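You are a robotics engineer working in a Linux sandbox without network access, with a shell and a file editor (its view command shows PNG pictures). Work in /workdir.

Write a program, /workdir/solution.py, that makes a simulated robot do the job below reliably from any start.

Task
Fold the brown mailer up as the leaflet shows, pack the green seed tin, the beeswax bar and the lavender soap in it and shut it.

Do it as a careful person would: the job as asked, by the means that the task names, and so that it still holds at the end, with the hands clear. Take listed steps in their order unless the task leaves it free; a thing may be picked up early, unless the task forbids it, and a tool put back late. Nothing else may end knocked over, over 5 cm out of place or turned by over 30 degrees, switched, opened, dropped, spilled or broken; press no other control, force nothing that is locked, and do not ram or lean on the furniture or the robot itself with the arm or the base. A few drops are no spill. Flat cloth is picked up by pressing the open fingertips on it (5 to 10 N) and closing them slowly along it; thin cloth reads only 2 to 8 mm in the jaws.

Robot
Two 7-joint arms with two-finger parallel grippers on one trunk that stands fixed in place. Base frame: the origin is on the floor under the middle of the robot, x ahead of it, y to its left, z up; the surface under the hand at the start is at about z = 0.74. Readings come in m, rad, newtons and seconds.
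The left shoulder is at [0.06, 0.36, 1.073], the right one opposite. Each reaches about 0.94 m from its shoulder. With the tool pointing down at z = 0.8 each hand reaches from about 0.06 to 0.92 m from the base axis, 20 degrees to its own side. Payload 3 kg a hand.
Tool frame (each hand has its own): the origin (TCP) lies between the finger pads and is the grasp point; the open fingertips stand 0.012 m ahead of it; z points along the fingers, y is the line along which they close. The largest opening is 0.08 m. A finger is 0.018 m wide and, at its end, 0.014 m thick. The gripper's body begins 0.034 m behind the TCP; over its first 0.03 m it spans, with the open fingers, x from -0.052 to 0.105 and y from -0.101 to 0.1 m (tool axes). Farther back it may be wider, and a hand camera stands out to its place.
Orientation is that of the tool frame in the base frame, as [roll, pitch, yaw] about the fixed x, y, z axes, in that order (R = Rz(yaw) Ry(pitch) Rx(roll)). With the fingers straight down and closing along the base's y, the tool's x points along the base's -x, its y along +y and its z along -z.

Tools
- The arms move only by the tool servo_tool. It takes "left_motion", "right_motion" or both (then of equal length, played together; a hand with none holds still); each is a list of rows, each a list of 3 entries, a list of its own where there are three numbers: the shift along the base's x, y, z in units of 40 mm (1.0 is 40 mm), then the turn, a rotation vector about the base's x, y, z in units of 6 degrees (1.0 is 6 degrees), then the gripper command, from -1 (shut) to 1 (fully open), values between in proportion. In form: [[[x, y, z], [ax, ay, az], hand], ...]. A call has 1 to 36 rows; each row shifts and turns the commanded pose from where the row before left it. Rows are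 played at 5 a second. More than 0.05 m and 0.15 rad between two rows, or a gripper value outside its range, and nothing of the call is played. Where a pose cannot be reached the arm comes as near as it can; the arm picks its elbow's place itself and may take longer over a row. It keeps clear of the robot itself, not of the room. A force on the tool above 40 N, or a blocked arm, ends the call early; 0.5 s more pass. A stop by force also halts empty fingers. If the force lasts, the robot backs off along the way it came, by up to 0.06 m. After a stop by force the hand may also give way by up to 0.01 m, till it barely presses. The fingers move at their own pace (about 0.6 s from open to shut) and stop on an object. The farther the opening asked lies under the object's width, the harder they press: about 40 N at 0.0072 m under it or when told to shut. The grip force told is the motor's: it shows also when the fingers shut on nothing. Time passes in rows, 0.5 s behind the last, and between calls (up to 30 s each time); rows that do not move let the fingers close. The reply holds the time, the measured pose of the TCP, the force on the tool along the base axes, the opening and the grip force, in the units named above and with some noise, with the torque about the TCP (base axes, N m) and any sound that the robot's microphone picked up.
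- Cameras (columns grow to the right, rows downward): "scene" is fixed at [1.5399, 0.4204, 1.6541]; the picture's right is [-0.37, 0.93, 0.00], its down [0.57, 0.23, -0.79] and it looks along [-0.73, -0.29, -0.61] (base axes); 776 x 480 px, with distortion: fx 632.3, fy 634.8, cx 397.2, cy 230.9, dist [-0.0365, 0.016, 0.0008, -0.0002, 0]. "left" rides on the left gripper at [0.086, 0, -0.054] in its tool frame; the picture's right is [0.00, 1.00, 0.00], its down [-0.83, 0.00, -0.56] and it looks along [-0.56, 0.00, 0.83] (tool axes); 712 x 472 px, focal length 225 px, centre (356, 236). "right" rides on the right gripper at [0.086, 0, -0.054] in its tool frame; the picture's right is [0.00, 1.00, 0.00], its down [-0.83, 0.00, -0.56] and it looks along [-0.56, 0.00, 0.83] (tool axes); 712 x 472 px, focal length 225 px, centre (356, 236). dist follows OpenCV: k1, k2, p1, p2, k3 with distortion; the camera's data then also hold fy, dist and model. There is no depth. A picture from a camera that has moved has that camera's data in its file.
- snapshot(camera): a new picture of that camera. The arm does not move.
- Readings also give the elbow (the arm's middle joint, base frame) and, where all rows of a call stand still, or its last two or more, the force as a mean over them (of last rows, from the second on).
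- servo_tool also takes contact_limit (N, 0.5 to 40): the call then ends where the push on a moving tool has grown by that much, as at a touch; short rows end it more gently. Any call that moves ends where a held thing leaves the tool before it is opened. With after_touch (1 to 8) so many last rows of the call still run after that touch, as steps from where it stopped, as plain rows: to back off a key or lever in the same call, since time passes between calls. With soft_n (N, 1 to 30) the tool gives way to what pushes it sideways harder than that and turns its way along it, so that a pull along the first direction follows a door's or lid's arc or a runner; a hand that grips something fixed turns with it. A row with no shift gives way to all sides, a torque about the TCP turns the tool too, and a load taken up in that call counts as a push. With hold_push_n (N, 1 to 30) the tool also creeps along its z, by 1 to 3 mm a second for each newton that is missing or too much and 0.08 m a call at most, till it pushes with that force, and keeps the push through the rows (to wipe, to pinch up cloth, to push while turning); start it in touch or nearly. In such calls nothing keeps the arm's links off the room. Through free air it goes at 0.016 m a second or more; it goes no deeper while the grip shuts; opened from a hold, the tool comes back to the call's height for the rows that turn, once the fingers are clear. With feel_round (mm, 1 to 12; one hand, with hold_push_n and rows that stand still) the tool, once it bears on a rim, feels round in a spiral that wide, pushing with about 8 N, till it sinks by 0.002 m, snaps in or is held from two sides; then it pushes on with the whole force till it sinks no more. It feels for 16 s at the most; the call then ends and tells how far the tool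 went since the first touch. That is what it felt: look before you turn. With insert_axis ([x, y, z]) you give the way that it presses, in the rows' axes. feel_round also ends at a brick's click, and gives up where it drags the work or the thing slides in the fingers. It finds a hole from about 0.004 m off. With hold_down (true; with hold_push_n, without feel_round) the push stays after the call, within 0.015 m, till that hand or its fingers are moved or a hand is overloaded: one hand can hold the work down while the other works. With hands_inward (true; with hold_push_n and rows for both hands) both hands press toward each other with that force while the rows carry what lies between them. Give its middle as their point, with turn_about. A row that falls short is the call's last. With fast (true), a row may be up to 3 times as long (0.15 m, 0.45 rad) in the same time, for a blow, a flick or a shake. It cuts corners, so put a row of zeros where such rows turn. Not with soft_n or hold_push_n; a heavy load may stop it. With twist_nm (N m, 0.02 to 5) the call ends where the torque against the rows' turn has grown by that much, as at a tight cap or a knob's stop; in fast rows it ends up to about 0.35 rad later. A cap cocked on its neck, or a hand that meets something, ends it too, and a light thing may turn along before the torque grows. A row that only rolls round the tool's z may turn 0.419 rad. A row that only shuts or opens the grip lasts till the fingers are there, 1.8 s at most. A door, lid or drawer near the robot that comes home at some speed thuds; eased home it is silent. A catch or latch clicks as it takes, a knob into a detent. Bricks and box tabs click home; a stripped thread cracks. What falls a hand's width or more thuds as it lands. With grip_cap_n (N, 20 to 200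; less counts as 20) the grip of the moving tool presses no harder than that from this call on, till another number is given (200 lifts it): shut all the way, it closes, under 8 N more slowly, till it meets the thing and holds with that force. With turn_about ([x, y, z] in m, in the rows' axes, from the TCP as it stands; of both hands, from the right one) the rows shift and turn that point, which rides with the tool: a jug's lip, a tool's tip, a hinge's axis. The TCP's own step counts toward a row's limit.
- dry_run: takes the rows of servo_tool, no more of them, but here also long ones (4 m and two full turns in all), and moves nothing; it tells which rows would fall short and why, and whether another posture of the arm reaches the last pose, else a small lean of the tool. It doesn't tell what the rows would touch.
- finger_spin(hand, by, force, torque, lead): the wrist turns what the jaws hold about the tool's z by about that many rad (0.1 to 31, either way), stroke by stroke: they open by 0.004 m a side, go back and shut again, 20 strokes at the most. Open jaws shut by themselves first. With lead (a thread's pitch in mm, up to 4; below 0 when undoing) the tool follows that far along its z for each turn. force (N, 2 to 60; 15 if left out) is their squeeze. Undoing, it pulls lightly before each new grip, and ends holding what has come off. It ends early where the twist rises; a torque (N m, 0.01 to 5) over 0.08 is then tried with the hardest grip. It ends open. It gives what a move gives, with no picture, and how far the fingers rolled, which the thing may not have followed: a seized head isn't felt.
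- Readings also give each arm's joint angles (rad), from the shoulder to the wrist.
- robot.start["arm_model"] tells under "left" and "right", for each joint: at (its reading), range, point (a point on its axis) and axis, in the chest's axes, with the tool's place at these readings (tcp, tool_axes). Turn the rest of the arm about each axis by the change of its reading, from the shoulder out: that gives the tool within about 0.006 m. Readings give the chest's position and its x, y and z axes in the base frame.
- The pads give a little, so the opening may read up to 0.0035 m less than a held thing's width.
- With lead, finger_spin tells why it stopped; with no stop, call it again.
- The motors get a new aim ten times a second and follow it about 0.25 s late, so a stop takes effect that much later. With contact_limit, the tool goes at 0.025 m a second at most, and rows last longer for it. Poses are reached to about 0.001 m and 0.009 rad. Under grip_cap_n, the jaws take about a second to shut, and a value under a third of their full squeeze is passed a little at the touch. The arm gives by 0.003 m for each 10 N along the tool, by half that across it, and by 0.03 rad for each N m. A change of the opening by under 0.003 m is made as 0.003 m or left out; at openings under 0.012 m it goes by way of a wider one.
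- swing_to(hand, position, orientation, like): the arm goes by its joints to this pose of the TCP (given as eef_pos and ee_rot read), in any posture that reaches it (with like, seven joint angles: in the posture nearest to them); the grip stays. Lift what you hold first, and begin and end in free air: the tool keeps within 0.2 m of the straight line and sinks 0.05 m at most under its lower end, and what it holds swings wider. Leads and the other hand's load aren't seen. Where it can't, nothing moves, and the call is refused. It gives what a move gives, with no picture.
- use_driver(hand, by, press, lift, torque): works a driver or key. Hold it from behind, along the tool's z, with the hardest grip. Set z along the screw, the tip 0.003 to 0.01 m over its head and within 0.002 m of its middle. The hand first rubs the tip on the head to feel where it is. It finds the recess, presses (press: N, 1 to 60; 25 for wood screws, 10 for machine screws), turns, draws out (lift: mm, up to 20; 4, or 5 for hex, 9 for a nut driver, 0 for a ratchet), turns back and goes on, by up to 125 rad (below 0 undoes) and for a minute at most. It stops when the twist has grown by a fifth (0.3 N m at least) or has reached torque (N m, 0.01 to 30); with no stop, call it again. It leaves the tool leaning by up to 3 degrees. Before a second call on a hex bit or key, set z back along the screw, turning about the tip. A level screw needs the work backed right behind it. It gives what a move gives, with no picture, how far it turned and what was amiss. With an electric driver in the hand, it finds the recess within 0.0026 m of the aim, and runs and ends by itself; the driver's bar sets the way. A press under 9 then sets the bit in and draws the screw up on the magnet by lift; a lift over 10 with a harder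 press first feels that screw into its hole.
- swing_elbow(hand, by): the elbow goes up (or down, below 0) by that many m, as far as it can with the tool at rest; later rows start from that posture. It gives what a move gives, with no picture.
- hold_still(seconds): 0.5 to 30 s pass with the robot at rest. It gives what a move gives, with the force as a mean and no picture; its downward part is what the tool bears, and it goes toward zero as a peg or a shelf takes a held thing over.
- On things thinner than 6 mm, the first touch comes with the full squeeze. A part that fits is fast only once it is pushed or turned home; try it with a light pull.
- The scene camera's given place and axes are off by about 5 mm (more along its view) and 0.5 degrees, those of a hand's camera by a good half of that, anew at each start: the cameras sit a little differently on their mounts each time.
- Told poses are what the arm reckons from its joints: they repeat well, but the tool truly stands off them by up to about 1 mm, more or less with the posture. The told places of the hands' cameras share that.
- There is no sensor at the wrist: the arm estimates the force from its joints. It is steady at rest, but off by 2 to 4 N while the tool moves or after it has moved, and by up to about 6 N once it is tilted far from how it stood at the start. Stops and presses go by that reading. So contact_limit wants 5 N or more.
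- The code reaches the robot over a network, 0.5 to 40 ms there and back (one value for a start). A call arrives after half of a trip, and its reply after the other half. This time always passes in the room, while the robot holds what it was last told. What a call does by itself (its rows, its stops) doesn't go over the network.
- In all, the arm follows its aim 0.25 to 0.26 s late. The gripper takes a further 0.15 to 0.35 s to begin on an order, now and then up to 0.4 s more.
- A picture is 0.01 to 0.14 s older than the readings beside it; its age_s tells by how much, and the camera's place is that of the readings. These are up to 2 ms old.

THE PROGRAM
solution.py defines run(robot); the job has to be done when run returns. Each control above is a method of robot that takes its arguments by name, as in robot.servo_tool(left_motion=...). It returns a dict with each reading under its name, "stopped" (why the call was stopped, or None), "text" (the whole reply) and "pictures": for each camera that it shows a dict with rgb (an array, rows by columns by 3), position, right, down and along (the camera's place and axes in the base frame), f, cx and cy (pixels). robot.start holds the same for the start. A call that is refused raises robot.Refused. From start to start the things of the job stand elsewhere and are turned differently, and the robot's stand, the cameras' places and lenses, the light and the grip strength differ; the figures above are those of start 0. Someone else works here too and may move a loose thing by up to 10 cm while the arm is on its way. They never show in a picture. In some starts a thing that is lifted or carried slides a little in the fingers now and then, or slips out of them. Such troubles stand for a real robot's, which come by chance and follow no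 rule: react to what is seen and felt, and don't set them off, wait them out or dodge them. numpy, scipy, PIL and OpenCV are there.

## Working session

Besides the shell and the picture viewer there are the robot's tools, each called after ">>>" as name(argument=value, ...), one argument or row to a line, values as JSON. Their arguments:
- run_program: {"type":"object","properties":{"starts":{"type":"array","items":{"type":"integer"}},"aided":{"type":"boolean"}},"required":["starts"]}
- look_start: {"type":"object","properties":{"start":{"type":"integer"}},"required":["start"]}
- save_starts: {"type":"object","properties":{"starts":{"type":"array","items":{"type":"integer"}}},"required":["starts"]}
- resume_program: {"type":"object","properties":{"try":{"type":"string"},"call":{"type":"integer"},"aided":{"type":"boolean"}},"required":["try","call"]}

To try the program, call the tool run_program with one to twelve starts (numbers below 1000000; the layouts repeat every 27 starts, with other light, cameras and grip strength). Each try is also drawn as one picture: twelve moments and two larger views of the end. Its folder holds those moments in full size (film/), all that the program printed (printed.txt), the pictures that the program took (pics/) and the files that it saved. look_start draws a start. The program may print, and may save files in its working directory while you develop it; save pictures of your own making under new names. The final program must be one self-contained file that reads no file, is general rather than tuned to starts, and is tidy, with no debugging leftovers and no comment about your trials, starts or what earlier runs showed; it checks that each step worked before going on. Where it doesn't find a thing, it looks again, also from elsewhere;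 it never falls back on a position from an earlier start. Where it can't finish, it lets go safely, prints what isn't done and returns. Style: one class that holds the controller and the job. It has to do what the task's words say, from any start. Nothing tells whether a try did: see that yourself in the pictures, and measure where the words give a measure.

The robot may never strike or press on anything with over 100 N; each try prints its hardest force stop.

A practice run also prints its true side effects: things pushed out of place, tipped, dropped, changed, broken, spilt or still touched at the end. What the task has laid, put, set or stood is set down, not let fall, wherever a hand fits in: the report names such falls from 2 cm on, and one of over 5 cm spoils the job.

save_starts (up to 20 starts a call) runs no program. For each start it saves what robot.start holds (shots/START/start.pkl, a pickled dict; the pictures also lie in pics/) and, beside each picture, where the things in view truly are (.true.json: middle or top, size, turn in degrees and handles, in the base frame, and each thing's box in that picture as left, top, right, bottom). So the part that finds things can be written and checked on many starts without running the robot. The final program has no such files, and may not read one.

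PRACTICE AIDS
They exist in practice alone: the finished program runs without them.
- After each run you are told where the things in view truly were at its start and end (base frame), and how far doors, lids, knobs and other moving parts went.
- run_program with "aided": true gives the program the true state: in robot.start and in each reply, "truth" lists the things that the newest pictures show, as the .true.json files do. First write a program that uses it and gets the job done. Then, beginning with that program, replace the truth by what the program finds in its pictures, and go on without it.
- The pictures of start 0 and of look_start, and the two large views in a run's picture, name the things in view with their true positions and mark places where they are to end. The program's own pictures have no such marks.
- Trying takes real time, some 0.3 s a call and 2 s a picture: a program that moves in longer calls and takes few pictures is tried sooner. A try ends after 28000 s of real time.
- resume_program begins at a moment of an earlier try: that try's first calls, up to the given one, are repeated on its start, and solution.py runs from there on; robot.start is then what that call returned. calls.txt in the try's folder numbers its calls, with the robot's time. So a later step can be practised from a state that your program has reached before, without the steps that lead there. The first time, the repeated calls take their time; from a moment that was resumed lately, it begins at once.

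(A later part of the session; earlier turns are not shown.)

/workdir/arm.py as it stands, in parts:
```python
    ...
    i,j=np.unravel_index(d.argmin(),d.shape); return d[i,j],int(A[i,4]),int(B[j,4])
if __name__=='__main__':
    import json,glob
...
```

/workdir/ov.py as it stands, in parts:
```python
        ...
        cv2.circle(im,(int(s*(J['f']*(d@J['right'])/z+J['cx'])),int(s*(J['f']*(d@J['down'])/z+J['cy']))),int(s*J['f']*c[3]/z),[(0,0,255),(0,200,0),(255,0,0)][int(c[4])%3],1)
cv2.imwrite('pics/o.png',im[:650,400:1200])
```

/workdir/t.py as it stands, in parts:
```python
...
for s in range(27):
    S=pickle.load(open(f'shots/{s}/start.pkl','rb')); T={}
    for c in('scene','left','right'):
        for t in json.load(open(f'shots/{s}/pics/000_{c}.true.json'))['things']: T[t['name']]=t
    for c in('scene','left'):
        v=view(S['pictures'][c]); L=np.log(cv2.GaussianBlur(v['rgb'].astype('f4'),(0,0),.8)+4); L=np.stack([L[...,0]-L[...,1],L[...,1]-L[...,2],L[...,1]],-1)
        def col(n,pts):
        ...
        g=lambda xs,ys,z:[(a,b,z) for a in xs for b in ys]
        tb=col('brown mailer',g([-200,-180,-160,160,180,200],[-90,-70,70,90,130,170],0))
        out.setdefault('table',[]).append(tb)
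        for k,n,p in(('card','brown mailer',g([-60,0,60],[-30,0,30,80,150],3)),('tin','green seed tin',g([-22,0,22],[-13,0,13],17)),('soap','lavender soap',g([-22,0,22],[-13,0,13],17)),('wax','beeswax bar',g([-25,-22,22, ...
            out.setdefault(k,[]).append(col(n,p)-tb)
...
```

```bash
mkdir -p /workdir/src && cd /workdir/src && cat > a_head.py <<'E'
"""Fold a roll-end mailer from its flat blank, pack three goods in it and shut it.

Lengths are in mm and angles in degrees. World points use the base's x and y, with z counted from the
table. Mailer points lie about the middle of its floor: x along the creases of the front and back
walls, y toward the lid. A pose is the place of the fingertips, the tool's axes and, if given, the
opening of the jaws.
"""
import itertools

import cv2
import numpy as np
from scipy.optimize import least_squares
from scipy.spatial.transform import Rotation

HANDS = ("left", "right")
TABLE = 740.0
TIP = 12.6
UP = np.array([0.0, 0.0, 1.0])

# The arms: modified Denavit-Hartenberg rows, the sense of each reading and an easy posture.
LINKS = ((0, 0, 0), (0, 0, -90), (0, 316, 90), (82.5, 0, 90), (-82.5, 384, -90), (0, 0, 90), (88, 0, 90))
SENSE = {"left": np.array([-1, 1, -1, -1, -1, -1, -1]), "right": np.array([1, 1, 1, -1, 1, -1, 1])}
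SHOULDER = {"left": np.array([60, 360, 1073 - TABLE]), "right": np.array([60, -360, 1073 - TABLE])}
WRIST = 207 + TIP
EASY = np.array([0.2, -0.1, 0.1, 2.3, 0.0, 0.9, 0.3])

# The leaflet's width, depth and height, and the height reckoned for anything else in the way.
LEAFLET = (420, 193, 265)
CLUTTER = 130

# Length, width and height of the goods, and which chroma differs from the table's, by how much.
GOODS = {
    "green seed tin": ((61, 43, 17), 0, -0.24),
    "lavender soap": ((62, 40, 18), 1, -0.27),
    "beeswax bar": ((66, 34, 17), 1, 0.27),
}

# The orthophoto of the table: its cell size and the world place of every cell.
CELL = 4.0
GRID = np.stack(np.meshgrid(np.arange(100, 1150, CELL), np.arange(-650, 850, CELL), indexing="ij"), -1)


def sin(degrees):
    return np.sin(np.radians(degrees))


def cos(degrees):
    return np.cos(np.radians(degrees))


def wrap(degrees):
    return (degrees + 180) % 360 - 180


def bearing(vector):
    return np.degrees(np.arctan2(vector[1], vector[0]))


def turn(x=0.0, y=0.0, z=0.0):
    """The matrix of a rotation vector."""
    return cv2.Rodrigues(np.radians([x, y, z], dtype=float))[0]


def turn_between(start, end):
    """The rotation vector that takes one set of axes to another."""
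    return Rotation.from_matrix(end @ start.T).as_rotvec(degrees=True)


def down(camera, lean_y=0.0, lean_x=0.0):
    """Tool axes with the fingers down, the camera toward a bearing and the wrist leaning to +y and +x."""
    c, s = cos(camera), sin(camera)
    return turn(y=lean_x) @ turn(x=-lean_y) @ np.array([[c, s, 0], [s, -c, 0], [0, 0, -1.0]])


def cut_panels():
    """The blank's panels, parents first: name -> (parent, point on the crease, way out of it, outline)."""
    def across(half):
        return half + [(-x, y) for x, y in half[::-1]]

    def along(half):
        return half + [(x, -y) for x, y in half[::-1]]

    panels = {
        "floor": (None, None, None, across([(93.3, -51.5), (93.3, 51.5)])),
        "front": ("floor", (0, -51.5), (0, -1), across([(90, -51.5), (90, -108.7)])),
        "back": ("floor", (0, 51.5), (0, 1), across([(90, 51.5), (90, 109.5)])),
        "lid": ("back", (0, 109.5), (0, 1), across([(82, 109.5), (82, 209.1)])),
        "tuck": ("lid", (0, 209.1), (0, 1), across([(81, 209.1), (81, 235), (74, 252), (58, 260.5)])),
    }
    ear = [(90, 54.2), (133, 54.2), (137, 58.2), (137, 90.8), (112, 104.9), (90, 106.5)]
    wing = [(82, 112.5), (90, 114), (98, 117), (106, 123), (114, 131), (123, 143), (130.5, 155), (130.5, 187), (82, 202)]
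    for side in (1, -1):
        for name, parent, outline in (
                ("front ear", "front", [(x, -y) for x, y in ear]),
                ("back ear", "back", ear),
                ("outer", "floor", along([(93.3, 52.7), (151.3, 52.7)])),
                ("top", ("outer", side), along([(151.3, 48.5), (158.2, 48.5)])),
                ("inner", ("top", side), along([(158.2, 48.5), (214.6, 45.6)])),
                ("wing", "lid", wing)):
            outline = [(side * x, y) for x, y in outline]
            panels[name, side] = (parent, (outline[0][0], 0), (side, 0), outline)
    return panels


PANELS = cut_panels()
CREASES = list(PANELS)[1:]

E
cat > c_see.py <<'E'
    # ------------------------------------------------------------------ pictures

    def view(self, camera, picture):
        """A picture as two log chromas and log brightness, with its camera and the arms that hide things."""
        light = np.log(cv2.GaussianBlur(picture["rgb"].astype(np.float32), (0, 0), 0.6) + 6)
        red, green, blue = cv2.split(light)
        return {
            "camera": camera,
            "tone": cv2.merge([red - green, green - blue, green]),
            "place": np.array(picture["position"]) * 1000 - TABLE * UP,
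            "axes": np.array([picture["right"], picture["down"], picture["along"]], float),
            "focal": np.array([picture["f"], picture.get("fy", picture["f"])]),
            "centre": np.array([picture["cx"], picture["cy"]]) - 0.5,
            "dist": picture.get("dist", (0, 0, 0, 0, 0)),
            "arms": np.vstack([self.spheres(hand, self.joints(hand), self.opening(hand)) for hand in HANDS]),
        }

    def snap(self, *cameras):
        return [self.view(camera, self.robot.snapshot(camera=camera)["pictures"][camera]) for camera in cameras]

    def eye(self, view):
        """Where the camera of a view truly stands and how it is turned, by its calibrated mount."""
        mount = self.mounts[view["camera"]]
        return view["place"] + mount[:3] @ view["axes"], turn(*mount[3:]) @ view["axes"]

    def project(self, view, points):
        place, axes = self.eye(view)
        local = (points - place) @ axes.T
        x, y = np.moveaxis(local[..., :2] / np.maximum(local[..., 2:], 1e-3), -1, 0).clip(-3, 3)
        k1, k2, p1, p2, k3 = view["dist"]
        r = x * x + y * y
        radial = 1 + r * (k1 + r * (k2 + r * k3))
        bent = [x * radial + 2 * p1 * x * y + p2 * (r + 2 * x * x), y * radial + 2 * p2 * x * y + p1 * (r + 2 * y * y)]
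        return np.stack(bent, -1) * view["focal"] + view["centre"]

    @staticmethod
    def sample(view, pixels):
        """The tones at a two-dimensional array of pixels; NaN outside the picture."""
        return cv2.remap(view["tone"], pixels.astype(np.float32), None, cv2.INTER_LINEAR, borderValue=(np.nan,) * 3)

    def plan_view(self, view, height=0.0):
        """The view laid flat on the level plane at this height."""
        return self.sample(view, self.project(view, np.dstack([GRID, np.full(GRID.shape[:2], height)])))

    @staticmethod
    def stencil(shapes, centre, yaw, shape=GRID.shape[:2], origin=GRID[0, 0]):
        """The cells that these outlines cover when they lie at centre, turned by yaw."""
        mask = np.zeros(shape, np.uint8)
        for outline in shapes:
            cells = (np.array(outline, float) @ turn(z=yaw)[:2, :2].T + centre[:2] - origin) / CELL
            cv2.fillPoly(mask, [np.round(cells[:, ::-1] * 16).astype(np.int32)], 1, shift=4)
        return mask > 0

    @staticmethod
    def distance_to(mask):
        return cv2.distanceTransform((~mask).astype(np.uint8), cv2.DIST_L2, 5) * CELL

    @staticmethod
    def at(field, points):
        """The values of an orthophoto map at world points."""
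        cells = np.round((points[..., :2] - GRID[0, 0]) / CELL).astype(int).clip(0, np.array(field.shape[:2]) - 1)
        return field[cells[..., 0], cells[..., 1]]

    @staticmethod
    def oblong(length, width, y=0.0):
        return [(sx * length / 2, y + sy * width / 2) for sx, sy in ((1, 1), (-1, 1), (-1, -1), (1, -1))]

    def match(self, layers, yaws, allowed):
        """The best place and turn of a pattern. Each layer is a map with the outlines it should fill and avoid."""
        reach = max(np.abs(outline).max() for _, inside, _ in layers for outline in inside) * 1.2 + 12
        half = int(reach / CELL)
        frame = dict(shape=(2 * half + 1,) * 2, origin=-half * CELL)
        best = (-np.inf, None, None)
        for yaw in yaws:
            score = 0
            for field, inside, without in layers:
                kernel = self.stencil(inside, np.zeros(2), yaw, **frame) & ~self.stencil(without, np.zeros(2), yaw, **frame)
                score += cv2.filter2D(np.float32(field), -1, np.float32(kernel / kernel.sum()), borderType=cv2.BORDER_CONSTANT)
            cell = np.unravel_index(np.where(allowed, score, -9).argmax(), score.shape)
            if score[cell] > best[0]:
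                best = (score[cell] / len(layers), np.append(GRID[cell], 0.0), yaw) if best[1] is None or \
                    score[cell] / len(layers) > best[0] else best
        return best

    # ------------------------------------------------------------------ the table and what stands on it

    def find_blank(self, views):
        """Search the whole table for the flat blank, which is lighter and yellower than the wood."""
        middle = np.linalg.norm(GRID - (600, 80), axis=2) < 330
        card = []
        for view in views:
            tone = self.plan_view(view)
            tone -= np.nanmedian(tone[middle], 0) if np.isfinite(tone[middle]).any() else 0
            card.append(np.minimum((tone[..., 1] - tone[..., 0]) / 0.1, tone[..., 2] / 0.4 + 0.3).clip(0, 1))
        card = np.nansum(card, 0) / np.maximum(np.isfinite(card).sum(0), 1)
        outlines = [panel[3] for panel in PANELS.values()]
        grown = [np.add(outline, shift) for outline in outlines for shift in self.oblong(36, 36)]
        score, centre, yaw = self.match([(card, outlines, []), (1 - card, grown, outlines)], range(-180, 180, 3),
                                        np.linalg.norm(GRID, axis=2) < 1000)
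        if score < 0.62:
            return False
        self.state[:3] = *centre[:2], yaw
        return True

    def map_table(self, views):
        """Find the table top, the leaflet and whatever else stands on it."""
        blank = self.distance_to(self.footprint())
        around = (blank > 10) & (blank < 70)
        tones = [self.plan_view(view) for view in views]
        for camera in self.wood:
            seen = np.vstack([tone[around] for view, tone in zip(views, tones) if view["camera"] == camera])
            self.wood[camera] = np.nanmedian(seen, 0) if np.isfinite(seen).any() else self.wood[camera]
        tones = np.array([cv2.blur(tone, (2, 2)) - self.wood[view["camera"]] for view, tone in zip(views, tones)])
        seen = np.maximum(np.isfinite(tones[..., 0]).sum(0), 1)
        wood = ((np.abs(tones[..., :2]).max(-1) < 0.09) & (np.abs(tones[..., 2] + 0.15) < 0.65)).sum(0)
        white = ((tones[..., 0] + tones[..., 1] < -0.26) & (tones[..., 2] > 0.15)).sum(0) / seen
        self.bare = wood / seen
        top = np.uint8((wood >= 2) & (self.bare >= 0.4) | (self.bare > 0.9))
        top = cv2.morphologyEx(top | np.uint8(blank < 8), cv2.MORPH_OPEN, np.ones((7, 7), np.uint8))
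        parts = cv2.connectedComponents(top)[1]
        top = parts == self.at(parts, self.centre)
        cells = np.argwhere(top & (blank > 10))[:, ::-1].astype(np.int32)
        table = cv2.fillConvexPoly(np.zeros(top.shape, np.uint8), cv2.convexHull(cells), 1) > 0
        self.support = self.distance_to(~table)
        self.unknown = table & ~top
        self.unknown &= cv2.morphologyEx(np.uint8(self.unknown), cv2.MORPH_OPEN, np.ones((5, 5), np.uint8)) > 0

        width = LEAFLET[0]
        layers = [(white, [self.oblong(width, 12, 8)], []), (self.bare, [self.oblong(width, 16, -12)], []),
                  (1 - self.bare, [self.oblong(width - 40, 60, 40)], [])]
        score, centre, yaw = self.match(layers, range(-180, 180, 2), (blank < 350) & table)
        self.leaflet = (centre, yaw) if score > 0.5 else None

    def colour(self, view, tone, name):
        """Where a picture shows the colour of one of the goods."""
        _, chroma, least = GOODS[name]
        tone = tone - self.wood[view["camera"]]
        other = np.abs(tone[..., 1 - chroma]) < 0.25
        return (tone[..., chroma] / least > 1) & other & (tone[..., 2] > -1.2)

    def find_good(self, name, views, allowed):
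        """Search these views for one of the goods: its colour, in its shape, amid table or card."""
        length, width, height = GOODS[name][0]
        tones = [self.plan_view(view, height) for view in views]
        coloured = np.array([self.colour(view, tone, name) for view, tone in zip(views, tones)])
        plain = np.array([np.abs(tone - self.wood[view["camera"]])[..., :2].max(-1) < 0.13
                          for view, tone in zip(views, tones)])
        told = np.maximum((coloured | plain).sum(0), 1)
        whole = self.oblong(length, width)
        label = [self.oblong(26, width + 4)] if name == "beeswax bar" else []
        layers = [(coloured.sum(0) / told, [whole], label)] * 2
        layers += [(plain.sum(0) / told, [self.oblong(length + 44, width + 44)], [self.oblong(length + 20, width + 20)])]
        score, centre, yaw = self.match(layers, range(0, 180, 6), allowed)
        return (centre, yaw) if score > 0.6 else None

    def fit_good(self, name, views, centre, yaw):
        """Fit the outline of one of the goods to its colour; None where it is not there."""
        size = np.array(GOODS[name][0], float)
        corners = np.array(list(itertools.product((-0.5, 0.5), (-0.5, 0.5), (0, 1)))) * size
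        ways = np.array([cos(np.arange(0, 360, 15)), sin(np.arange(0, 360, 15))])
        seen = []
        for view in views:
            near = self.project(view, (corners * (1.5, 1.7, 1)) @ turn(z=yaw).T + centre)
            if near.min() < -20 or (near.max(0) > np.array(view["tone"].shape[1::-1]) + 20).any():
                continue
            mask = cv2.fillConvexPoly(np.zeros(view["tone"].shape[:2], np.uint8), cv2.convexHull(np.int32(near)), 1)
            area = mask.sum()
            mask = cv2.morphologyEx(mask & self.colour(view, view["tone"], name), cv2.MORPH_OPEN, np.ones((2, 2), np.uint8), anchor=(0, 0))
            if mask.sum() > 0.13 * area:
                seen.append((view, (np.argwhere(mask)[:, ::-1] @ ways).max(0)))
        if not seen:
            return None

        def misses(p):
            body = corners @ turn(z=p[2]).T + (p[0], p[1], centre[2])
            return np.concatenate([(self.project(view, body) @ ways).max(0) - extent for view, extent in seen])

        fit = least_squares(misses, (*centre[:2], yaw), loss="cauchy", f_scale=2.0)
        return np.array([*fit.x[:2], centre[2]]), fit.x[2]

E
cd /workdir && cat > build.sh <<'E'
#!/bin/bash
cd /workdir; cat src/[a-z]_*.py > job.py
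E
chmod +x build.sh
cat > src/b_core.py <<'E'

class MailerJob:
    def __init__(self, robot):
        self.robot = robot
        self.reply = robot.start
        self.limits = np.array(robot.start["arm_model"]["left"]["range"]).T
        self.aim = {hand: self.pose(hand) for hand in HANDS}
        self.gap = {hand: self.opening(hand) for hand in HANDS}
        self.mounts = {camera: np.zeros(6) for camera in ("scene",) + HANDS}
        self.wood = {camera: np.zeros(3) for camera in self.mounts}
        self.state = np.zeros(3 + len(CREASES))
        self.goods = {}
        self.leaflet = self.support = self.bare = self.unknown = None

    # ------------------------------------------------------------------ readings

    def pose(self, hand):
        axes = Rotation.from_euler("xyz", self.reply[hand + "_ee_rot"]).as_matrix()
        return np.array(self.reply[hand + "_eef_pos"]) * 1000 - TABLE * UP + TIP * axes[:, 2], axes

    def joints(self, hand):
        return np.array(self.reply[hand + "_joint angles"])

    def opening(self, hand):
        return self.reply[hand + "_finger_gap"] * 1000

    @property
    def centre(self):
        return np.array([*self.state[:2], 0.0])

    @property
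    def yaw(self):
        return self.state[2]

    def footprint(self):
        return self.stencil([panel[3] for panel in PANELS.values()], self.centre, self.yaw)

    # ------------------------------------------------------------------ the arms' shape

    @staticmethod
    def chain(hand, joints):
        """The frames of the seven links and of the fingertips."""
        frame = np.eye(4)
        frame[:3, 3] = SHOULDER[hand]
        frames = []
        for (a, d, twist), angle in zip(LINKS, SENSE[hand] * joints + (0, 0, 0, 0, 0, np.pi, 0)):
            c, s, ct, st = np.cos(angle), np.sin(angle), 1 - abs(twist) / 90, twist / 90
            frame = frame @ [[c, -s, 0, a], [s * ct, c * ct, -st, -st * d], [s * st, c * st, ct, ct * d], [0, 0, 0, 1]]
            frames.append(frame)
        return np.array(frames + [frame @ [[-1, 0, 0, 0], [0, -1, 0, 0], [0, 0, 1, WRIST], [0, 0, 0, 1]]])

    @staticmethod
    def hand_spheres(gap=0.0):
        """Spheres (x, y, z, radius) about the fingertips that cover fingers, gripper, camera and wrist."""
        body = [(0, y, z, 22) for y in np.linspace(-80, 80, 7) for z in (-68, -100)]
        fingers = [(0, side * (gap / 2 + radius * 0.85), z, radius)
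                   for side in (-1, 1) for z, radius in ((-8, 8), (-21, 10), (-36, 13))]
        camera = [(95, 0, -80, 21), (60, 0, -98, 12), (-42, -8, -62, 11), (-42, 8, -62, 11), (-42, 0, -82, 13)]
        return np.array(body + fingers + camera + [(0, 0, z, 45) for z in (-150, -190, -230, -265)])

    def spheres(self, hand, joints, gap=0.0):
        """World spheres that cover a whole arm; the left arm is the right one's mirror image."""
        side = 1 if hand == "right" else -1
        frames = self.chain(hand, joints)
        links = {
            2: [(0, 0, z, 62) for z in (-220, -165, -110, -50)],
            3: [(0, 0, z, 62) for z in (-60, 0, 60)],
            4: [(0, 0, z, 60) for z in (-310, -260, -210)] + [(0, side * 78, z, 35) for z in (-200, -150, -100, -50)]
               + [(0, side * 75, 0, 52)],
            5: [(0, 0, 0, 52), (45, 20, 0, 52)],
            7: self.hand_spheres(gap),
        }
        return np.vstack([np.c_[np.array(balls)[:, :3] @ frames[link, :3, :3].T + frames[link, :3, 3], np.array(balls)[:, 3]]
                          for link, balls in links.items()])

E
python3 - <<'E'
import re
p='/workdir/src/c_see.py'; s=open(p).read()
a=s.index("            if score[cell] > best[0]:"); b=s.index("        return best\n")
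s=s[:a]+"            if score[cell] / len(layers) > best[0]:\n                best = (score[cell] / len(layers), np.append(GRID[cell], 0.0), yaw)\n"+s[b:]
open(p,'w').write(s)
E
./build.sh; cat > t0.py <<'E'
import pickle,numpy as np,cv2,json,sys,time,types,warnings
from job import *
np.set_printoptions(precision=1,suppress=True,linewidth=200)
def truth(s):
    T={}
    for c in('scene','left','right'):
        for t in json.load(open(f'shots/{s}/pics/000_{c}.true.json'))['things']: T[t['name']]=t
    return T
class J(MailerJob):
    def match(s,*a): r=super().match(*a); s.sc=r[0]; return r
if __name__=='__main__':
  ims=[]
  for s in (list(map(int,sys.argv[1:])) or range(27)):
    t=time.time(); S=pickle.load(open(f'shots/{s}/start.pkl','rb')); T=truth(s); j=J(types.SimpleNamespace(start=S))
    V=[j.view(c,p) for c,p in S['pictures'].items()]
    ok=j.find_blank(V); m=T['brown mailer']; o=f"{s:2} {j.sc:.2f} {j.state[:2]-np.array(m['centre'][:2])*1000} {wrap(j.yaw-m['yaw']):.0f}"
    j.map_table(V); o+=f' | leaf {j.sc:.2f}'
    if j.leaflet and 'mailer leaflet' in T:
        l=T['mailer leaflet']; R=turn(z=j.leaflet[1]); o+=f" {(R.T@(j.leaflet[0]+R@[0,96.5,0]-np.array(l['centre'])*1000))[:2]} {wrap(j.leaflet[1]-l['yaw']):.0f}"
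    for n in GOODS:
        g=j.find_good(n,V,j.support>0); o+=f' | {j.sc:.2f}'
        if g: g=j.fit_good(n,V,*g)
        if g and n in T: o+=f" {g[0][:2]-np.array(T[n]['centre'][:2])*1000} {wrap(2*(g[1]-T[n]['yaw']))/2:.0f}"
    print(o,f'{time.time()-t:.0f}s')
    im=np.dstack([j.bare*200,(j.support>0)*120,j.unknown*255]).astype('u1')
    if j.leaflet: im[j.stencil([j.oblong(420,6)],*j.leaflet)]=255
    im=im[::-1,::-1].copy(); cv2.putText(im,str(s),(3,25),0,1,(0,255,255),2); ims.append(cv2.resize(im,None,fx=.66,fy=.66,interpolation=cv2.INTER_AREA))
  ims+=[ims[0]*0]*(-len(ims)%6); cv2.imwrite('pics/o.png',np.vstack([np.hstack(ims[i:i+6]) for i in range(0,len(ims),6)]))
E
python3 t0.py
```

```text
 0 0.69 [-2. -5.] 0 | leaf 0.84 [0.4 4.3] -1 | 0.92 [-0.4 -3. ] 4 | 0.94 [-3.  -0.6] -0 | 0.87 [-1.2 -2.4] 3 5s
 1 0.69 [-3. -4.] 0 | leaf 0.88 [ 281.4 -135.4] 56 | 0.93 [-5.8 -3.7] 1 | 0.98 [-8.9 -8.9] -4 | 0.91 [-5.5 -4.6] 1 5s
 2 0.67 [-9.  1.] 0 | leaf 0.89 [ 5.5 -1.2] 0 | 0.91 [-3.3  0.6] -6 | 0.99 [-14.2  -1. ] -4 | 0.85 [-2.7 -0.4] -2 5sTraceback (most recent call last):
  File "/workdir/t0.py", line 17, in <module>
    j.map_table(V); o+=f' | leaf {j.sc:.2f}'
    ~~~~~~~~~~~^^^
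  File "/workdir/job.py", line 304, in map_table
    table = cv2.fillConvexPoly(np.zeros(top.shape, np.uint8), cv2.convexHull(cells), 1) > 0
            ~~~~~~~~~~~~~~~~~~^^^^^^^^^^^^^^^^^^^^^^^^^^^^^^^^^^^^^^^^^^^^^^^^^^^^^^^^^
cv2.error: OpenCV(4.12.0) /io/opencv/modules/imgproc/src/drawing.cpp:2404: error: (-215:Assertion failed) points.checkVector(2, CV_32S) >= 0 in function 'fillConvexPoly'
```

View /workdir/pics/o.png

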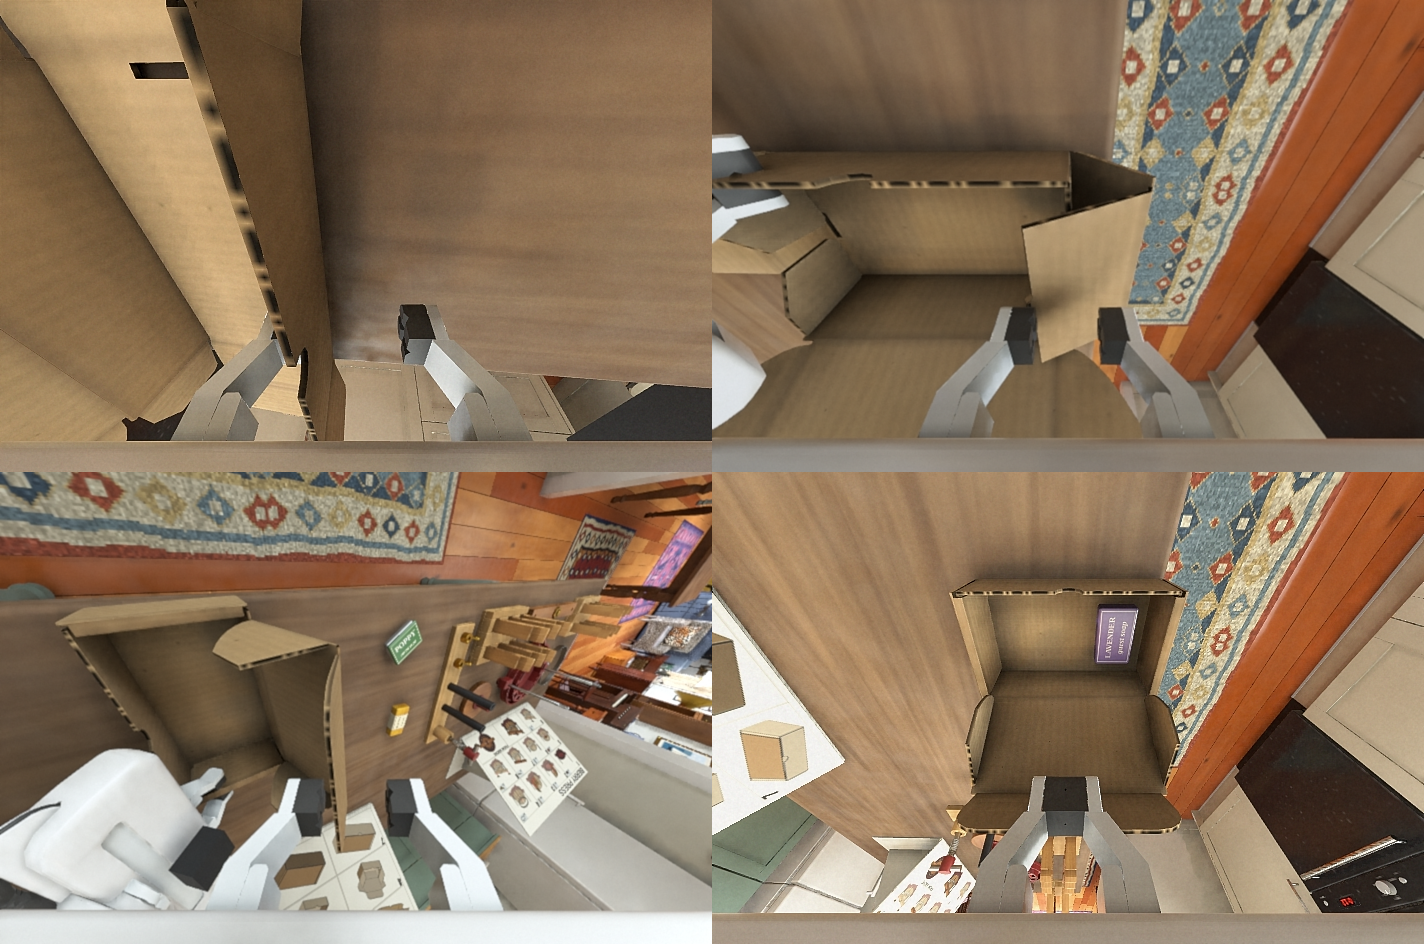

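```bash
cd /workdir && python3 - <<'E'
p='/workdir/src/c_see.py'; s=open(p).read()
a=s.index("        middle = np.linalg.norm(GRID - (600, 80)"); b=s.index("        outlines = [panel[3] for panel in PANELS.values()]\n        grown")
s=s[:a]+'''        middle = np.linalg.norm(GRID - (600, 80), axis=2) < 350
        card, told = np.zeros((2, *GRID.shape[:2]))
        for view in views:
            tone = cv2.blur(self.plan_view(view), (2, 2))
            brown = np.linalg.norm(tone[..., :2] - (0.2, 0.27), axis=2) < 0.17
            if (brown & middle).sum() > 1000:
                tan = (tone[..., 1] - tone[..., 0]) / 0.2 + tone[..., 2] / 0.8
                card += np.where(brown, (2 * (tan - np.percentile(tan[brown & middle], 30)) - 0.5).clip(0, 1), 0)
                told += np.where(brown, 1, 0.2 * np.isfinite(tan))
        card /= np.maximum(told, 0.2)
'''+s[b:]
a=s.index("        white = ((tones[..., 0]"); b=s.index("        self.bare = wood / seen")
s=s[:a]+s[b:]
a=s.index("\n        width = LEAFLET[0]"); b=s.index("    def colour(")
s=s[:a]+'''        self.find_leaflet(views, (blank < 350) & table)

    def find_leaflet(self, views, allowed):
        """Match the leaflet's white border along its foot, sides and top; it leans away from its foot."""
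        def white(height):
            tones = np.array([self.plan_view(view, height) - self.wood[view["camera"]] for view in views])
            pale = (tones[..., 0] + tones[..., 1] < -0.26) & (tones[..., 2] > 0.15)
            return pale.sum(0) / np.maximum(np.isfinite(tones[..., 0]).sum(0), 1)

        width, depth, height = LEAFLET
        foot, waist, head = white(6), white(height / 3), white(height - 10)
        inner, outer = ([self.oblong(width + more, 10, depth / 3)] for more in (-20, 40))
        sheet = [self.oblong(width, 10, depth / 3)]
        layers = [(foot, [self.oblong(width, 8, 5)], []), (1 - foot, [self.oblong(width, 12, -10)], []),
                  (self.bare, [self.oblong(width, 12, -12)], []), (head, [self.oblong(width, 8, depth - 8)], []),
                  (waist, sheet, inner), (1 - waist, outer, [self.oblong(width + 8, 14, depth / 3)])]
        score, centre, yaw = self.match(layers, range(-180, 180, 2), allowed)
        self.leaflet = (centre, yaw) if score > 0.55 else None

'''+s[b:]
s=s.replace("for outline in inside) * 1.2 + 12","for outline in inside) * 1.42")
open(p,'w').write(s)
E
./build.sh; python3 t0.py
```

```text
 0 0.96 [ 2. -5.] 0 | leaf 0.76 [-85.8 -28.4] 15 | 0.92 [-0.4 -3. ] 4 | 0.94 [-3.  -0.6] -0 | 0.87 [-1.2 -2.4] 3 7s
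 1 0.97 [-7.  0.] 0 | leaf 0.80 [  0.7 -25.1] -2 | 0.93 [-5.8 -3.7] 1 | 0.98 [-8.9 -8.9] -4 | 0.91 [-5.5 -4.6] 1 6s
 2 0.96 [-9.  5.] 0 | leaf 0.81 [-55.1  -0.8] 0 | 0.91 [-3.3  0.6] -6 | 0.99 [-14.2  -1. ] -4 | 0.85 [-2.7 -0.4] -2 6sTraceback (most recent call last):
  File "/workdir/t0.py", line 17, in <module>
    j.map_table(V); o+=f' | leaf {j.sc:.2f}'
    ~~~~~~~~~~~^^^
  File "/workdir/job.py", line 306, in map_table
    table = cv2.fillConvexPoly(np.zeros(top.shape, np.uint8), cv2.convexHull(cells), 1) > 0
            ~~~~~~~~~~~~~~~~~~^^^^^^^^^^^^^^^^^^^^^^^^^^^^^^^^^^^^^^^^^^^^^^^^^^^^^^^^^
cv2.error: OpenCV(4.12.0) /io/opencv/modules/imgproc/src/drawing.cpp:2404: error: (-215:Assertion failed) points.checkVector(2, CV_32S) >= 0 in function 'fillConvexPoly'
```

```bash
cd /workdir && sed -i 's/cv2.blur(self.plan_view(view), (2, 2))/self.plan_view(view)/; s/cv2.blur(tone, (2, 2)) - self.wood/cv2.GaussianBlur(tone, (3, 3), 0) - self.wood/' src/c_see.py && ./build.sh && cat > t.py <<'E'
from t0 import *
ims=[]
for s in(3,12,25,1):
    S=pickle.load(open(f'shots/{s}/start.pkl','rb')); T=truth(s); j=J(types.SimpleNamespace(start=S))
    if 'mailer leaflet' not in T: continue
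    l=T['mailer leaflet']; v=j.view('scene',S['pictures']['scene']); im=S['pictures']['scene']['rgb'][...,::-1].copy()
    for run,c in((134,(0,0,255)),(193,(255,0,0))):
        P=np.array([(-210,0,0),(210,0,0),(210,run,265),(-210,run,265)])-[0,96.5,0]; P=P@turn(z=l['yaw']).T+[l['centre'][0]*1000,l['centre'][1]*1000,0]
        cv2.polylines(im,[np.int32(j.project(v,P))],1,c)
    ims.append(cv2.resize(im,(520,322)))
cv2.imwrite('pics/o.png',np.hstack(ims))
E
python3 t.py
```

```text
(no output)
```

View /workdir/pics/o.png

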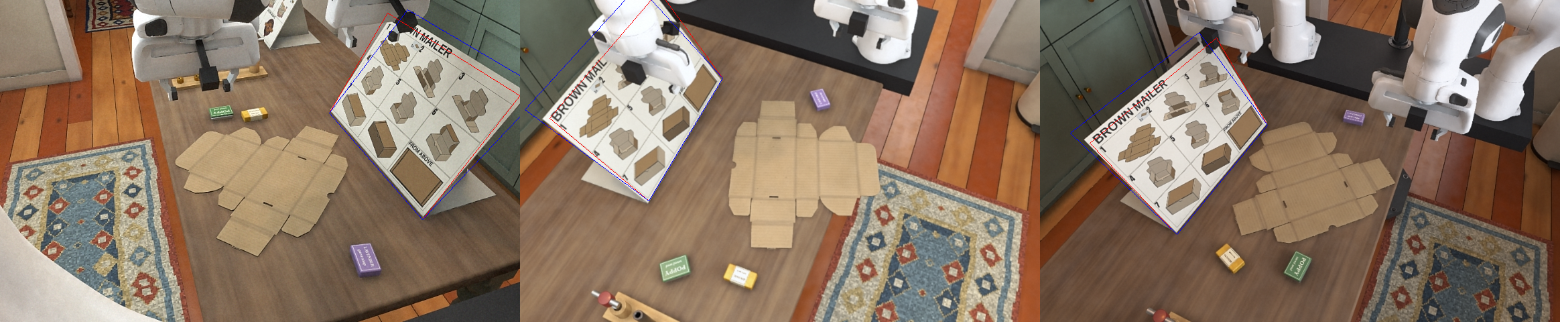

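```bash
cd /workdir && cat > t.py <<'E'
from t0 import *
R=[]
for s in range(27):
    S=pickle.load(open(f'shots/{s}/start.pkl','rb')); T=truth(s); j=J(types.SimpleNamespace(start=S))
    if 'mailer leaflet' not in T: continue
    l=T['mailer leaflet']; v=j.view('scene',S['pictures']['scene'])
    X,Y=np.meshgrid(np.linspace(-200,200,40),np.arange(120,200,5.)); P=np.dstack([X,Y-96.5,0*X+265])@turn(z=l['yaw']).T+[l['centre'][0]*1000,l['centre'][1]*1000,0]
    t=j.sample(v,j.project(v,P)); R.append(np.nanmedian(t[...,2],1))
print(np.c_[np.arange(120,200,5),np.nanmedian(R,0)*10].T)
E
python3 t.py 2>/dev/null
```

```text
[[120.  125.  130.  135.  140.  145.  150.  155.  160.  165.  170.  175.  180.  185.  190.  195. ]
 [ 52.8  52.8  52.9  52.9  52.8  53.1  52.8  49.3  46.5  46.   45.7  45.7  45.7  45.8  45.9  46. ]]
```

```bash
cd /workdir && sed -i 's/LEAFLET = (420, 193, 265)/LEAFLET = (420, 153, 265)/' src/a_head.py && ./build.sh && python3 t0.py 2>&1 | tail -30
```

```text
 0 0.90 [ 2. -5.] 0 | leaf 0.81 [-15.2  -0.8] -1 | 0.92 [-0.4 -3. ] 4 | 0.94 [-3.  -0.6] -0 | 0.87 [-1.2 -2.4] 3 6s
 1 0.93 [-3. -4.] 0 | leaf 0.89 [-1.2 -0.8] 0 | 0.93 [-5.8 -3.7] 1 | 0.98 [-8.9 -8.9] -4 | 0.91 [-5.5 -4.6] 1 6s
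 2 0.93 [-5.  1.] 0 | leaf 0.91 [13.4 -2.3] 0 | 0.91 [-3.3  0.6] -6 | 0.99 [-14.2  -1. ] -4 | 0.87 [174.6 -53.7] -10 6s
 3 0.93 [ 7. -4.] 1 | leaf 0.87 [ 2.  -0.5] -2 | 0.95 [10.4 -1.3] 2 | 0.99 [ 7.3 -1.7] -1 | 0.91 [ 4.  -0.9] 0 6s
 4 0.90 [4. 0.] -1 | leaf 0.74 | 0.98 [ 4.9 -5.1] 1 | 0.96 [ 0.2 -0.9] 1 | 0.87 [-52.4  86.3] -62 6s
 5 0.94 [ 4. -5.] 1 | leaf 0.84 [-5.   1.5] -1 | 0.94 [ 4.4 -6.4] 0 | 0.84 [ 7.8 -4.8] -5 | 0.83 [ 5.6 -6.4] -5 6s
 6 0.91 [ 2. -3.] 1 | leaf 0.80 [-10.2  -7. ] 2 | 0.93 [-3.3 -9.2] -4 | 0.95 [-14.5 -19.7] 1 | 0.82 [154.1 -27.6] -69 6s
 7 0.94 [1. 1.] 1 | leaf 0.85 [ 2.5 -2.5] -1 | 0.96 [-6.3  0.3] 0 | 0.98 [-4.9 -1.9] -2 | 0.93 [217.2 210.2] -46 6s
 8 0.93 [1. 3.] 0 | leaf 0.85 [-6.9 -6.2] -2 | 0.94 [-3.6 -1.6] -2 | 1.00 [ 4.1 -5.4] 1 | 0.89 [-3.1  0.2] 1 6s
 9 0.94 [3. 1.] -1 | leaf 0.80 [-3.  -3.5] 1 | 0.91 [0.9 1.2] -13 | 0.99 [ 3.4 -0.1] 5 | 0.81 [-1.2 -2.2] -2 6s
10 0.92 [ 3. -5.] 0 | leaf 0.89 [2.  5.5] -1 | 0.97 [-1.1 -5.3] 3 | 0.99 [-9. -9.] -0 | 0.92 [-3.5 -6.3] -0 6s
11 0.93 [ 0. -2.] 1 | leaf 0.87 [-19.6  -1.2] -1 | 0.92 [ 1.8 -2.9] -1 | 0.99 [ 7.7 -9. ] -2 | 0.89 [ 1.8 -6. ] 0 6s
12 0.93 [6. 0.] 0 | leaf 0.82 | 0.97 [5.4 0.4] -3 | 0.95 [ 1.5 -1.7] -2 | 0.95 [5.5 0.5] -4 6s
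13 0.86 [ 0. -1.] -1 | leaf 0.83 [ 2.1 -1.9] -1 | 0.96 [-7.8 -4.5] -2 | 0.99 [-21.4  -9. ] 4 | 0.97 [-9.6 -5.9] 3 6s
14 0.94 [3. 1.] -1 | leaf 0.88 [-1.8 -1.2] 0 | 0.97 [1.3 0.5] -3 | 0.97 [-5. -1.] -4 | 0.86 [ 1.5 -1. ] 1 6s
15 0.93 [1. 9.] 2 | leaf 0.85 [ 1.4 -8.7] -1 | 0.90 [-1.3  2.3] 5 | 0.97 [5.7 2.4] 0 | 0.86 [-1.3  2.7] 2 6s
16 0.90 [ 2. -2.] 0 | leaf 0.86 [ 0.1 -2.7] 0 | 0.91 [-11.3 -14. ] -13 | 0.97 [ 0.3 -2.2] 0 | 0.89 [ 99.3 -53.1] -2 6s
17 0.95 [ 5. -3.] 0 | leaf 0.79 [-5.8  1.6] 1 | 0.94 [ 3.2 -3.1] -8 | 0.96 [ 2.6 -7.4] 3 | 0.90 [ 0.8 -3.2] 1 6s
18 0.92 [5. 6.] -1 | leaf 0.78 [-17.4 -13. ] -4 | 0.92 [-0.3  0.1] -9 | 0.96 [11.4  8.5] -2 | 0.87 [-1.  -0.1] 0 6s
19 0.96 [4. 0.] 0 | leaf 0.89 [-2.   0.5] -1 | 0.95 [5.8 0.7] -1 | 0.99 [ 3.6 -2.1] -6 | 0.88 [ 2.1 -1. ] 2 6s
20 0.94 [-1.  5.] 0 | leaf 0.93 [-1.5 -7.3] 0 | 0.96 [-1.1  4.7] 8 | 0.95 [-3.2  4.8] -0 | 0.82 [126.7 -19.1] -73 6s
21 0.92 [4. 3.] -1 | leaf 0.80 [-17.5 -28.3] 0 | 0.80 [2.8 6.9] -6 | 0.98 [12.7 20.4] -4 | 0.80 [238.9 195.5] 50 6s
22 0.93 [0. 1.] 0 | leaf 0.87 [-0.8 -1.1] -1 | 0.96 [-2.  -2.2] 3 | 0.99 [-8.3 -5.5] 3 | 0.94 [-1.7 -2.5] 1 6s
23 0.93 [0. 3.] 0 | leaf 0.86 [-0.7 -5.4] 0 | 0.93 [3.2 3.3] -10 | 0.98 [-0.4  9.2] -1 | 0.84 [-1.2  3.4] -11 6s
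24 0.96 [-5.  4.] -2 | leaf 0.84 [ 10.  -11.9] -3 | 0.95 [-3.1 -2.5] 7 | 0.99 [5.3 7.2] -3 | 0.85 [-6.7 -0.3] -0 6s
25 0.94 [7. 2.] -1 | leaf 0.84 [-5.  -3.4] 1 | 0.93 [8.7 0.3] 3 | 0.91 [3.7 0.5] -1 | 0.85 [190.4  20.8] -2 6s
26 0.94 [3. 5.] -2 | leaf 0.80 [-11.6 -12. ] 0 | 0.90 [-7.3  0.4] 2 | 0.98 [3.5 6. ] -5 | 0.77 [-3.3  0.9] -4 6s
```

```bash
cd /workdir && python3 - <<'E'
p='/workdir/src/c_see.py'; s=open(p).read()
s=s.replace('''with its camera and the arms that hide things."""''','''with its camera; the arms are blanked out."""''')
s=s.replace("        return {\n            \"camera\": camera,","        view = {\n            \"camera\": camera,")
a=s.index('            "arms": np.vstack'); b=s.index("    def snap(")
s=s[:a]+'''        }
        place, axes = self.eye(view)
        arms = np.zeros(green.shape, np.uint8)
        ring = np.c_[cos(np.arange(0, 360, 30)), sin(np.arange(0, 360, 30))]
        for *middle, radius in np.vstack([self.spheres(hand, self.joints(hand), self.opening(hand)) for hand in HANDS]):
            ray, radius = middle - place, radius + 4
            depth = np.linalg.norm(ray)
            if ray @ axes[2] > radius:
                across = np.linalg.svd(ray[None])[2][1:] * radius / np.sqrt(1 - (radius / depth) ** 2)
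                cv2.fillConvexPoly(arms, np.int32(self.project(view, middle + ring @ across)), 1)
        view["tone"][arms > 0] = np.nan
        return view

'''+s[b:]
a=s.index("        tones = [self.plan_view(view, height) for view in views]\n        coloured"); b=s.index("    def fit_good(")
s=s[:a]+'''        tones = np.array([self.plan_view(view, height) - self.wood[view["camera"]] for view in views])
        whole = self.oblong(length, width)
        band = [self.oblong(26, width + 4)] if name == "beeswax bar" else []
        layers = [(self.share(self.coloured(tones, name), tones), [whole], band)] * 2
        layers += [(self.share(np.abs(tones[..., :2]).max(-1) < 0.13, tones),
                    [self.oblong(length + 44, width + 44)], [self.oblong(length + 20, width + 20)])]
        if band:
            layers += [(self.share(self.pale(tones), tones), [self.oblong(18, width - 8)], [])]
        score, centre, yaw = self.match(layers, range(0, 180, 6), allowed)
        return (centre, yaw) if score > 0.55 else None

'''+s[b:]
a=s.index("    def colour("); b=s.index("    def find_good(")
s=s[:a]+'''    @staticmethod
    def share(test, tones):
        """Of the views that show each cell, the share in which it passes a test."""
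        return test.sum(0) / np.maximum(np.isfinite(tones[..., 0]).sum(0), 1)

    @staticmethod
    def pale(tones):
        return (tones[..., 0] + tones[..., 1] < -0.22) & (tones[..., 2] > 0.15)

    @staticmethod
    def coloured(tones, name):
        """Where tones, taken against the table's, have the colour of one of the goods."""
        _, chroma, least = GOODS[name]
        return (tones[..., chroma] / least > 1) & (np.abs(tones[..., 1 - chroma]) < 0.25) & (tones[..., 2] > -1.2)

'''+s[b:]
s=s.replace('''            pale = (tones[..., 0] + tones[..., 1] < -0.26) & (tones[..., 2] > 0.15)
            return pale.sum(0) / np.maximum(np.isfinite(tones[..., 0]).sum(0), 1)
''','''            return self.share(self.pale(tones), tones)
''')
s=s.replace('''            mask = cv2.morphologyEx(mask & self.colour(view, view["tone"], name), cv2.MORPH_OPEN, np.ones((2, 2), np.uint8), anchor=(0, 0))
''','''            mask = cv2.medianBlur(mask & self.coloured(view["tone"] - self.wood[view["camera"]], name), 3)
''')
s=s.replace('''        seen = np.maximum(np.isfinite(tones[..., 0]).sum(0), 1)
        wood = ((np.abs(tones[..., :2]).max(-1) < 0.09) & (np.abs(tones[..., 2] + 0.15) < 0.65)).sum(0)
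        self.bare = wood / seen
        top = np.uint8((wood >= 2) & (self.bare >= 0.4) | (self.bare > 0.9))
''','''        wood = (np.abs(tones[..., :2]).max(-1) < 0.09) & (np.abs(tones[..., 2] + 0.15) < 0.65)
        self.bare = self.share(wood, tones)
        top = np.uint8((wood.sum(0) >= 2) & (self.bare >= 0.4) | (self.bare > 0.9))
''')
open(p,'w').write(s)
E
./build.sh && python3 t0.py 2>&1 | cut -c1-130 | tail -30
```

```text
 0 0.90 [ 2. -5.] 0 | leaf 0.78 [-15.2  -0.8] -1 | 0.87 [ 2.3 -0.4] 8 | 0.90 [-1.7  0.4] -0 | 0.76 [ 1.  -0.1] 2 6s
 1 0.93 [-3. -4.] 0 | leaf 0.90 [-1.2 -0.8] 0 | 0.90 [-4.4 -1.6] 1 | 0.98 [-7.  -6.1] -4 | 0.83 [-5. -2.] 2 6s
 2 0.92 [-9.  1.] 0 | leaf 0.82 [13.4 -2.3] 0 | 0.86 [-2.4  3.2] -6 | 0.98 [-12.3   3. ] -4 | 0.67 [-2.2  0.5] -2 6s
 3 0.93 [ 7. -4.] 1 | leaf 0.87 [ 2.  -0.5] -2 | 0.89 [ 8.2 -1.4] -2 | 0.99 [ 5.7 -2.2] -1 | 0.86 [ 5.6 -0.1] 1 6s
 4 0.90 [4. 0.] -1 | leaf 0.84 | 0.91 [ 2.1 -3.3] 3 | 0.92 [2.2 0.2] 1 | 0.78 [-2.5  3.5] 4 6s
 5 0.94 [ 4. -5.] 1 | leaf 0.82 [-5.   1.5] -1 | 0.90 [ 6.8 -2.3] 0 | 0.81 [ 9.8 -0.8] -6 | 0.76 [ 6.9 -3.2] -4 6s
 6 0.91 [ 2. -3.] 1 | leaf 0.83 [-10.2  -7. ] 2 | 0.88 [-2.4 -7.6] -0 | 0.94 [-12.9 -16.4] 1 | 0.75 [-7.  -6.6] 2 6s
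 7 0.94 [1. 1.] 1 | leaf 0.78 [ 7.  -2.5] 1 | 0.90 [-6.1  3.1] 0 | 0.97 [-3.6  1.6] -3 | 0.73 [-4.7  2.1] 1 6s
 8 0.93 [1. 3.] 0 | leaf 0.87 [-6.9 -6.2] -2 | 0.91 [-1.9  6. ] 3 | 1.00 [ 4.3 -1.6] 1 | 0.83 [-2.   2.9] 4 6s
 9 0.94 [3. 1.] -1 | leaf 0.82 [-3.  -3.5] 1 | 0.83 [1.9 2.8] -15 | 0.99 [6.8 2.6] 6 | 0.78 [ 0.4 -0.2] -2 6s
10 0.92 [ 3. -5.] 0 | leaf 0.87 [2.  5.5] -1 | 0.93 [ 0.  -2.9] 3 | 0.99 [-7.1 -5.4] -1 | 0.89 [-3.1 -4.4] 0 6s
11 0.93 [ 0. -2.] 1 | leaf 0.77 [-15.6  -0.6] -1 | 0.88 [ 2.6 -0.8] -1 | 0.99 [ 9.5 -5.8] -3 | 0.79 [ 3.2 -3.4] 0 6s
12 0.94 [6. 0.] 0 | leaf 0.90 | 0.90 [7.  2.6] -6 | 0.92 [ 3.4 -0.8] -1 | 0.81 [7.8 2.6] -5 6s
13 0.86 [ 0. -1.] -1 | leaf 0.84 [2.4 2.1] -1 | 0.96 [-8.3 -2. ] -1 | 0.98 [-19.1  -5.3] 4 | 0.85 [-8.2 -2.8] 3 6s
14 0.94 [3. 1.] -1 | leaf 0.87 [-1.8 -1.2] 0 | 0.94 [3.1 3.3] -4 | 0.95 [-3.2  2.5] -4 | 0.85 [1.9 2.1] 1 7s
15 0.93 [1. 9.] 2 | leaf 0.87 [-2.6 -8.2] -1 | 0.82 [0.3 5.3] 6 | 0.94 [6.1 4.1] 0 | 0.71 [-0.3  4.8] 1 7s
16 0.90 [ 2. -2.] 0 | leaf 0.86 [ 0.1 -2.7] 0 | 0.94 [-10.3 -10.8] -13 | 0.91 [-10.8 -12.9] 6 | 0.79 [-3.2 -1.8] -1 7s
17 0.95 [ 5. -3.] 0 | leaf 0.75 [-9.8  2.5] 1 | 0.91 [ 4. -3.] -8 | 0.96 [ 1.3 -8.6] 3 | 0.84 [ 0.2 -2.8] 0 7s
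18 0.92 [5. 6.] -1 | leaf 0.74 [  2.8 -15.6] -4 | 0.89 [1.  3.2] 6 | 0.96 [12.9 11.3] -2 | 0.73 [0.9 1.5] 3 7s
19 0.96 [4. 0.] 0 | leaf 0.87 [-2.   0.5] -1 | 0.89 [7.8 3.3] 1 | 0.99 [6.4 1.1] -6 | 0.87 [3.3 1.6] 2 7s
20 0.94 [-1.  5.] 0 | leaf 0.91 [-1.5 -7.3] 0 | 0.91 [0.8 5.2] 10 | 0.95 [-4.6  3.5] -0 | 0.72 [-3.9  6.9] -3 7s
21 0.92 [4. 3.] -1 | leaf 0.80 [-13.6 -28.8] 0 | 0.76 [3.4 9.2] -6 | 0.98 [14.4 23.3] -4 | 0.62 [-0.8  2.5] -3 7s
22 0.93 [-4.  1.] 0 | leaf 0.84 [-0.8 -1.1] -1 | 0.93 [-1.4  0.2] 3 | 0.99 [-7.4 -2.1] 4 | 0.85 [-0.6 -0.3] -1 7s
23 0.93 [0. 3.] 0 | leaf 0.80 [-0.7 -5.4] 0 | 0.90 [3.  3.1] -10 | 0.98 [-2.3  8. ] -1 | 0.72 [-1.  4.] 2 7s
24 0.96 [-5.  4.] -2 | leaf 0.82 [ -1.9 -10.3] -3 | 0.92 [-3. -1.] 3 | 0.99 [ 5.8 10.1] -3 | 0.71 [-6.1  2.6] 1 6s
25 0.94 [7. 2.] -1 | leaf 0.77 [-5.  -3.4] 1 | 0.89 [9.6 2.2] 3 | 0.87 [4.7 2.1] -1 | 0.77 [7.5 1.8] 3 7s
26 0.94 [3. 5.] -2 | leaf 0.74 [-11.6 -12. ] 0 | 0.87 [-6.1  2.7] 2 | 0.98 [6.9 9.1] -5 | 0.73 [-1.6  2.9] -4 7s
```

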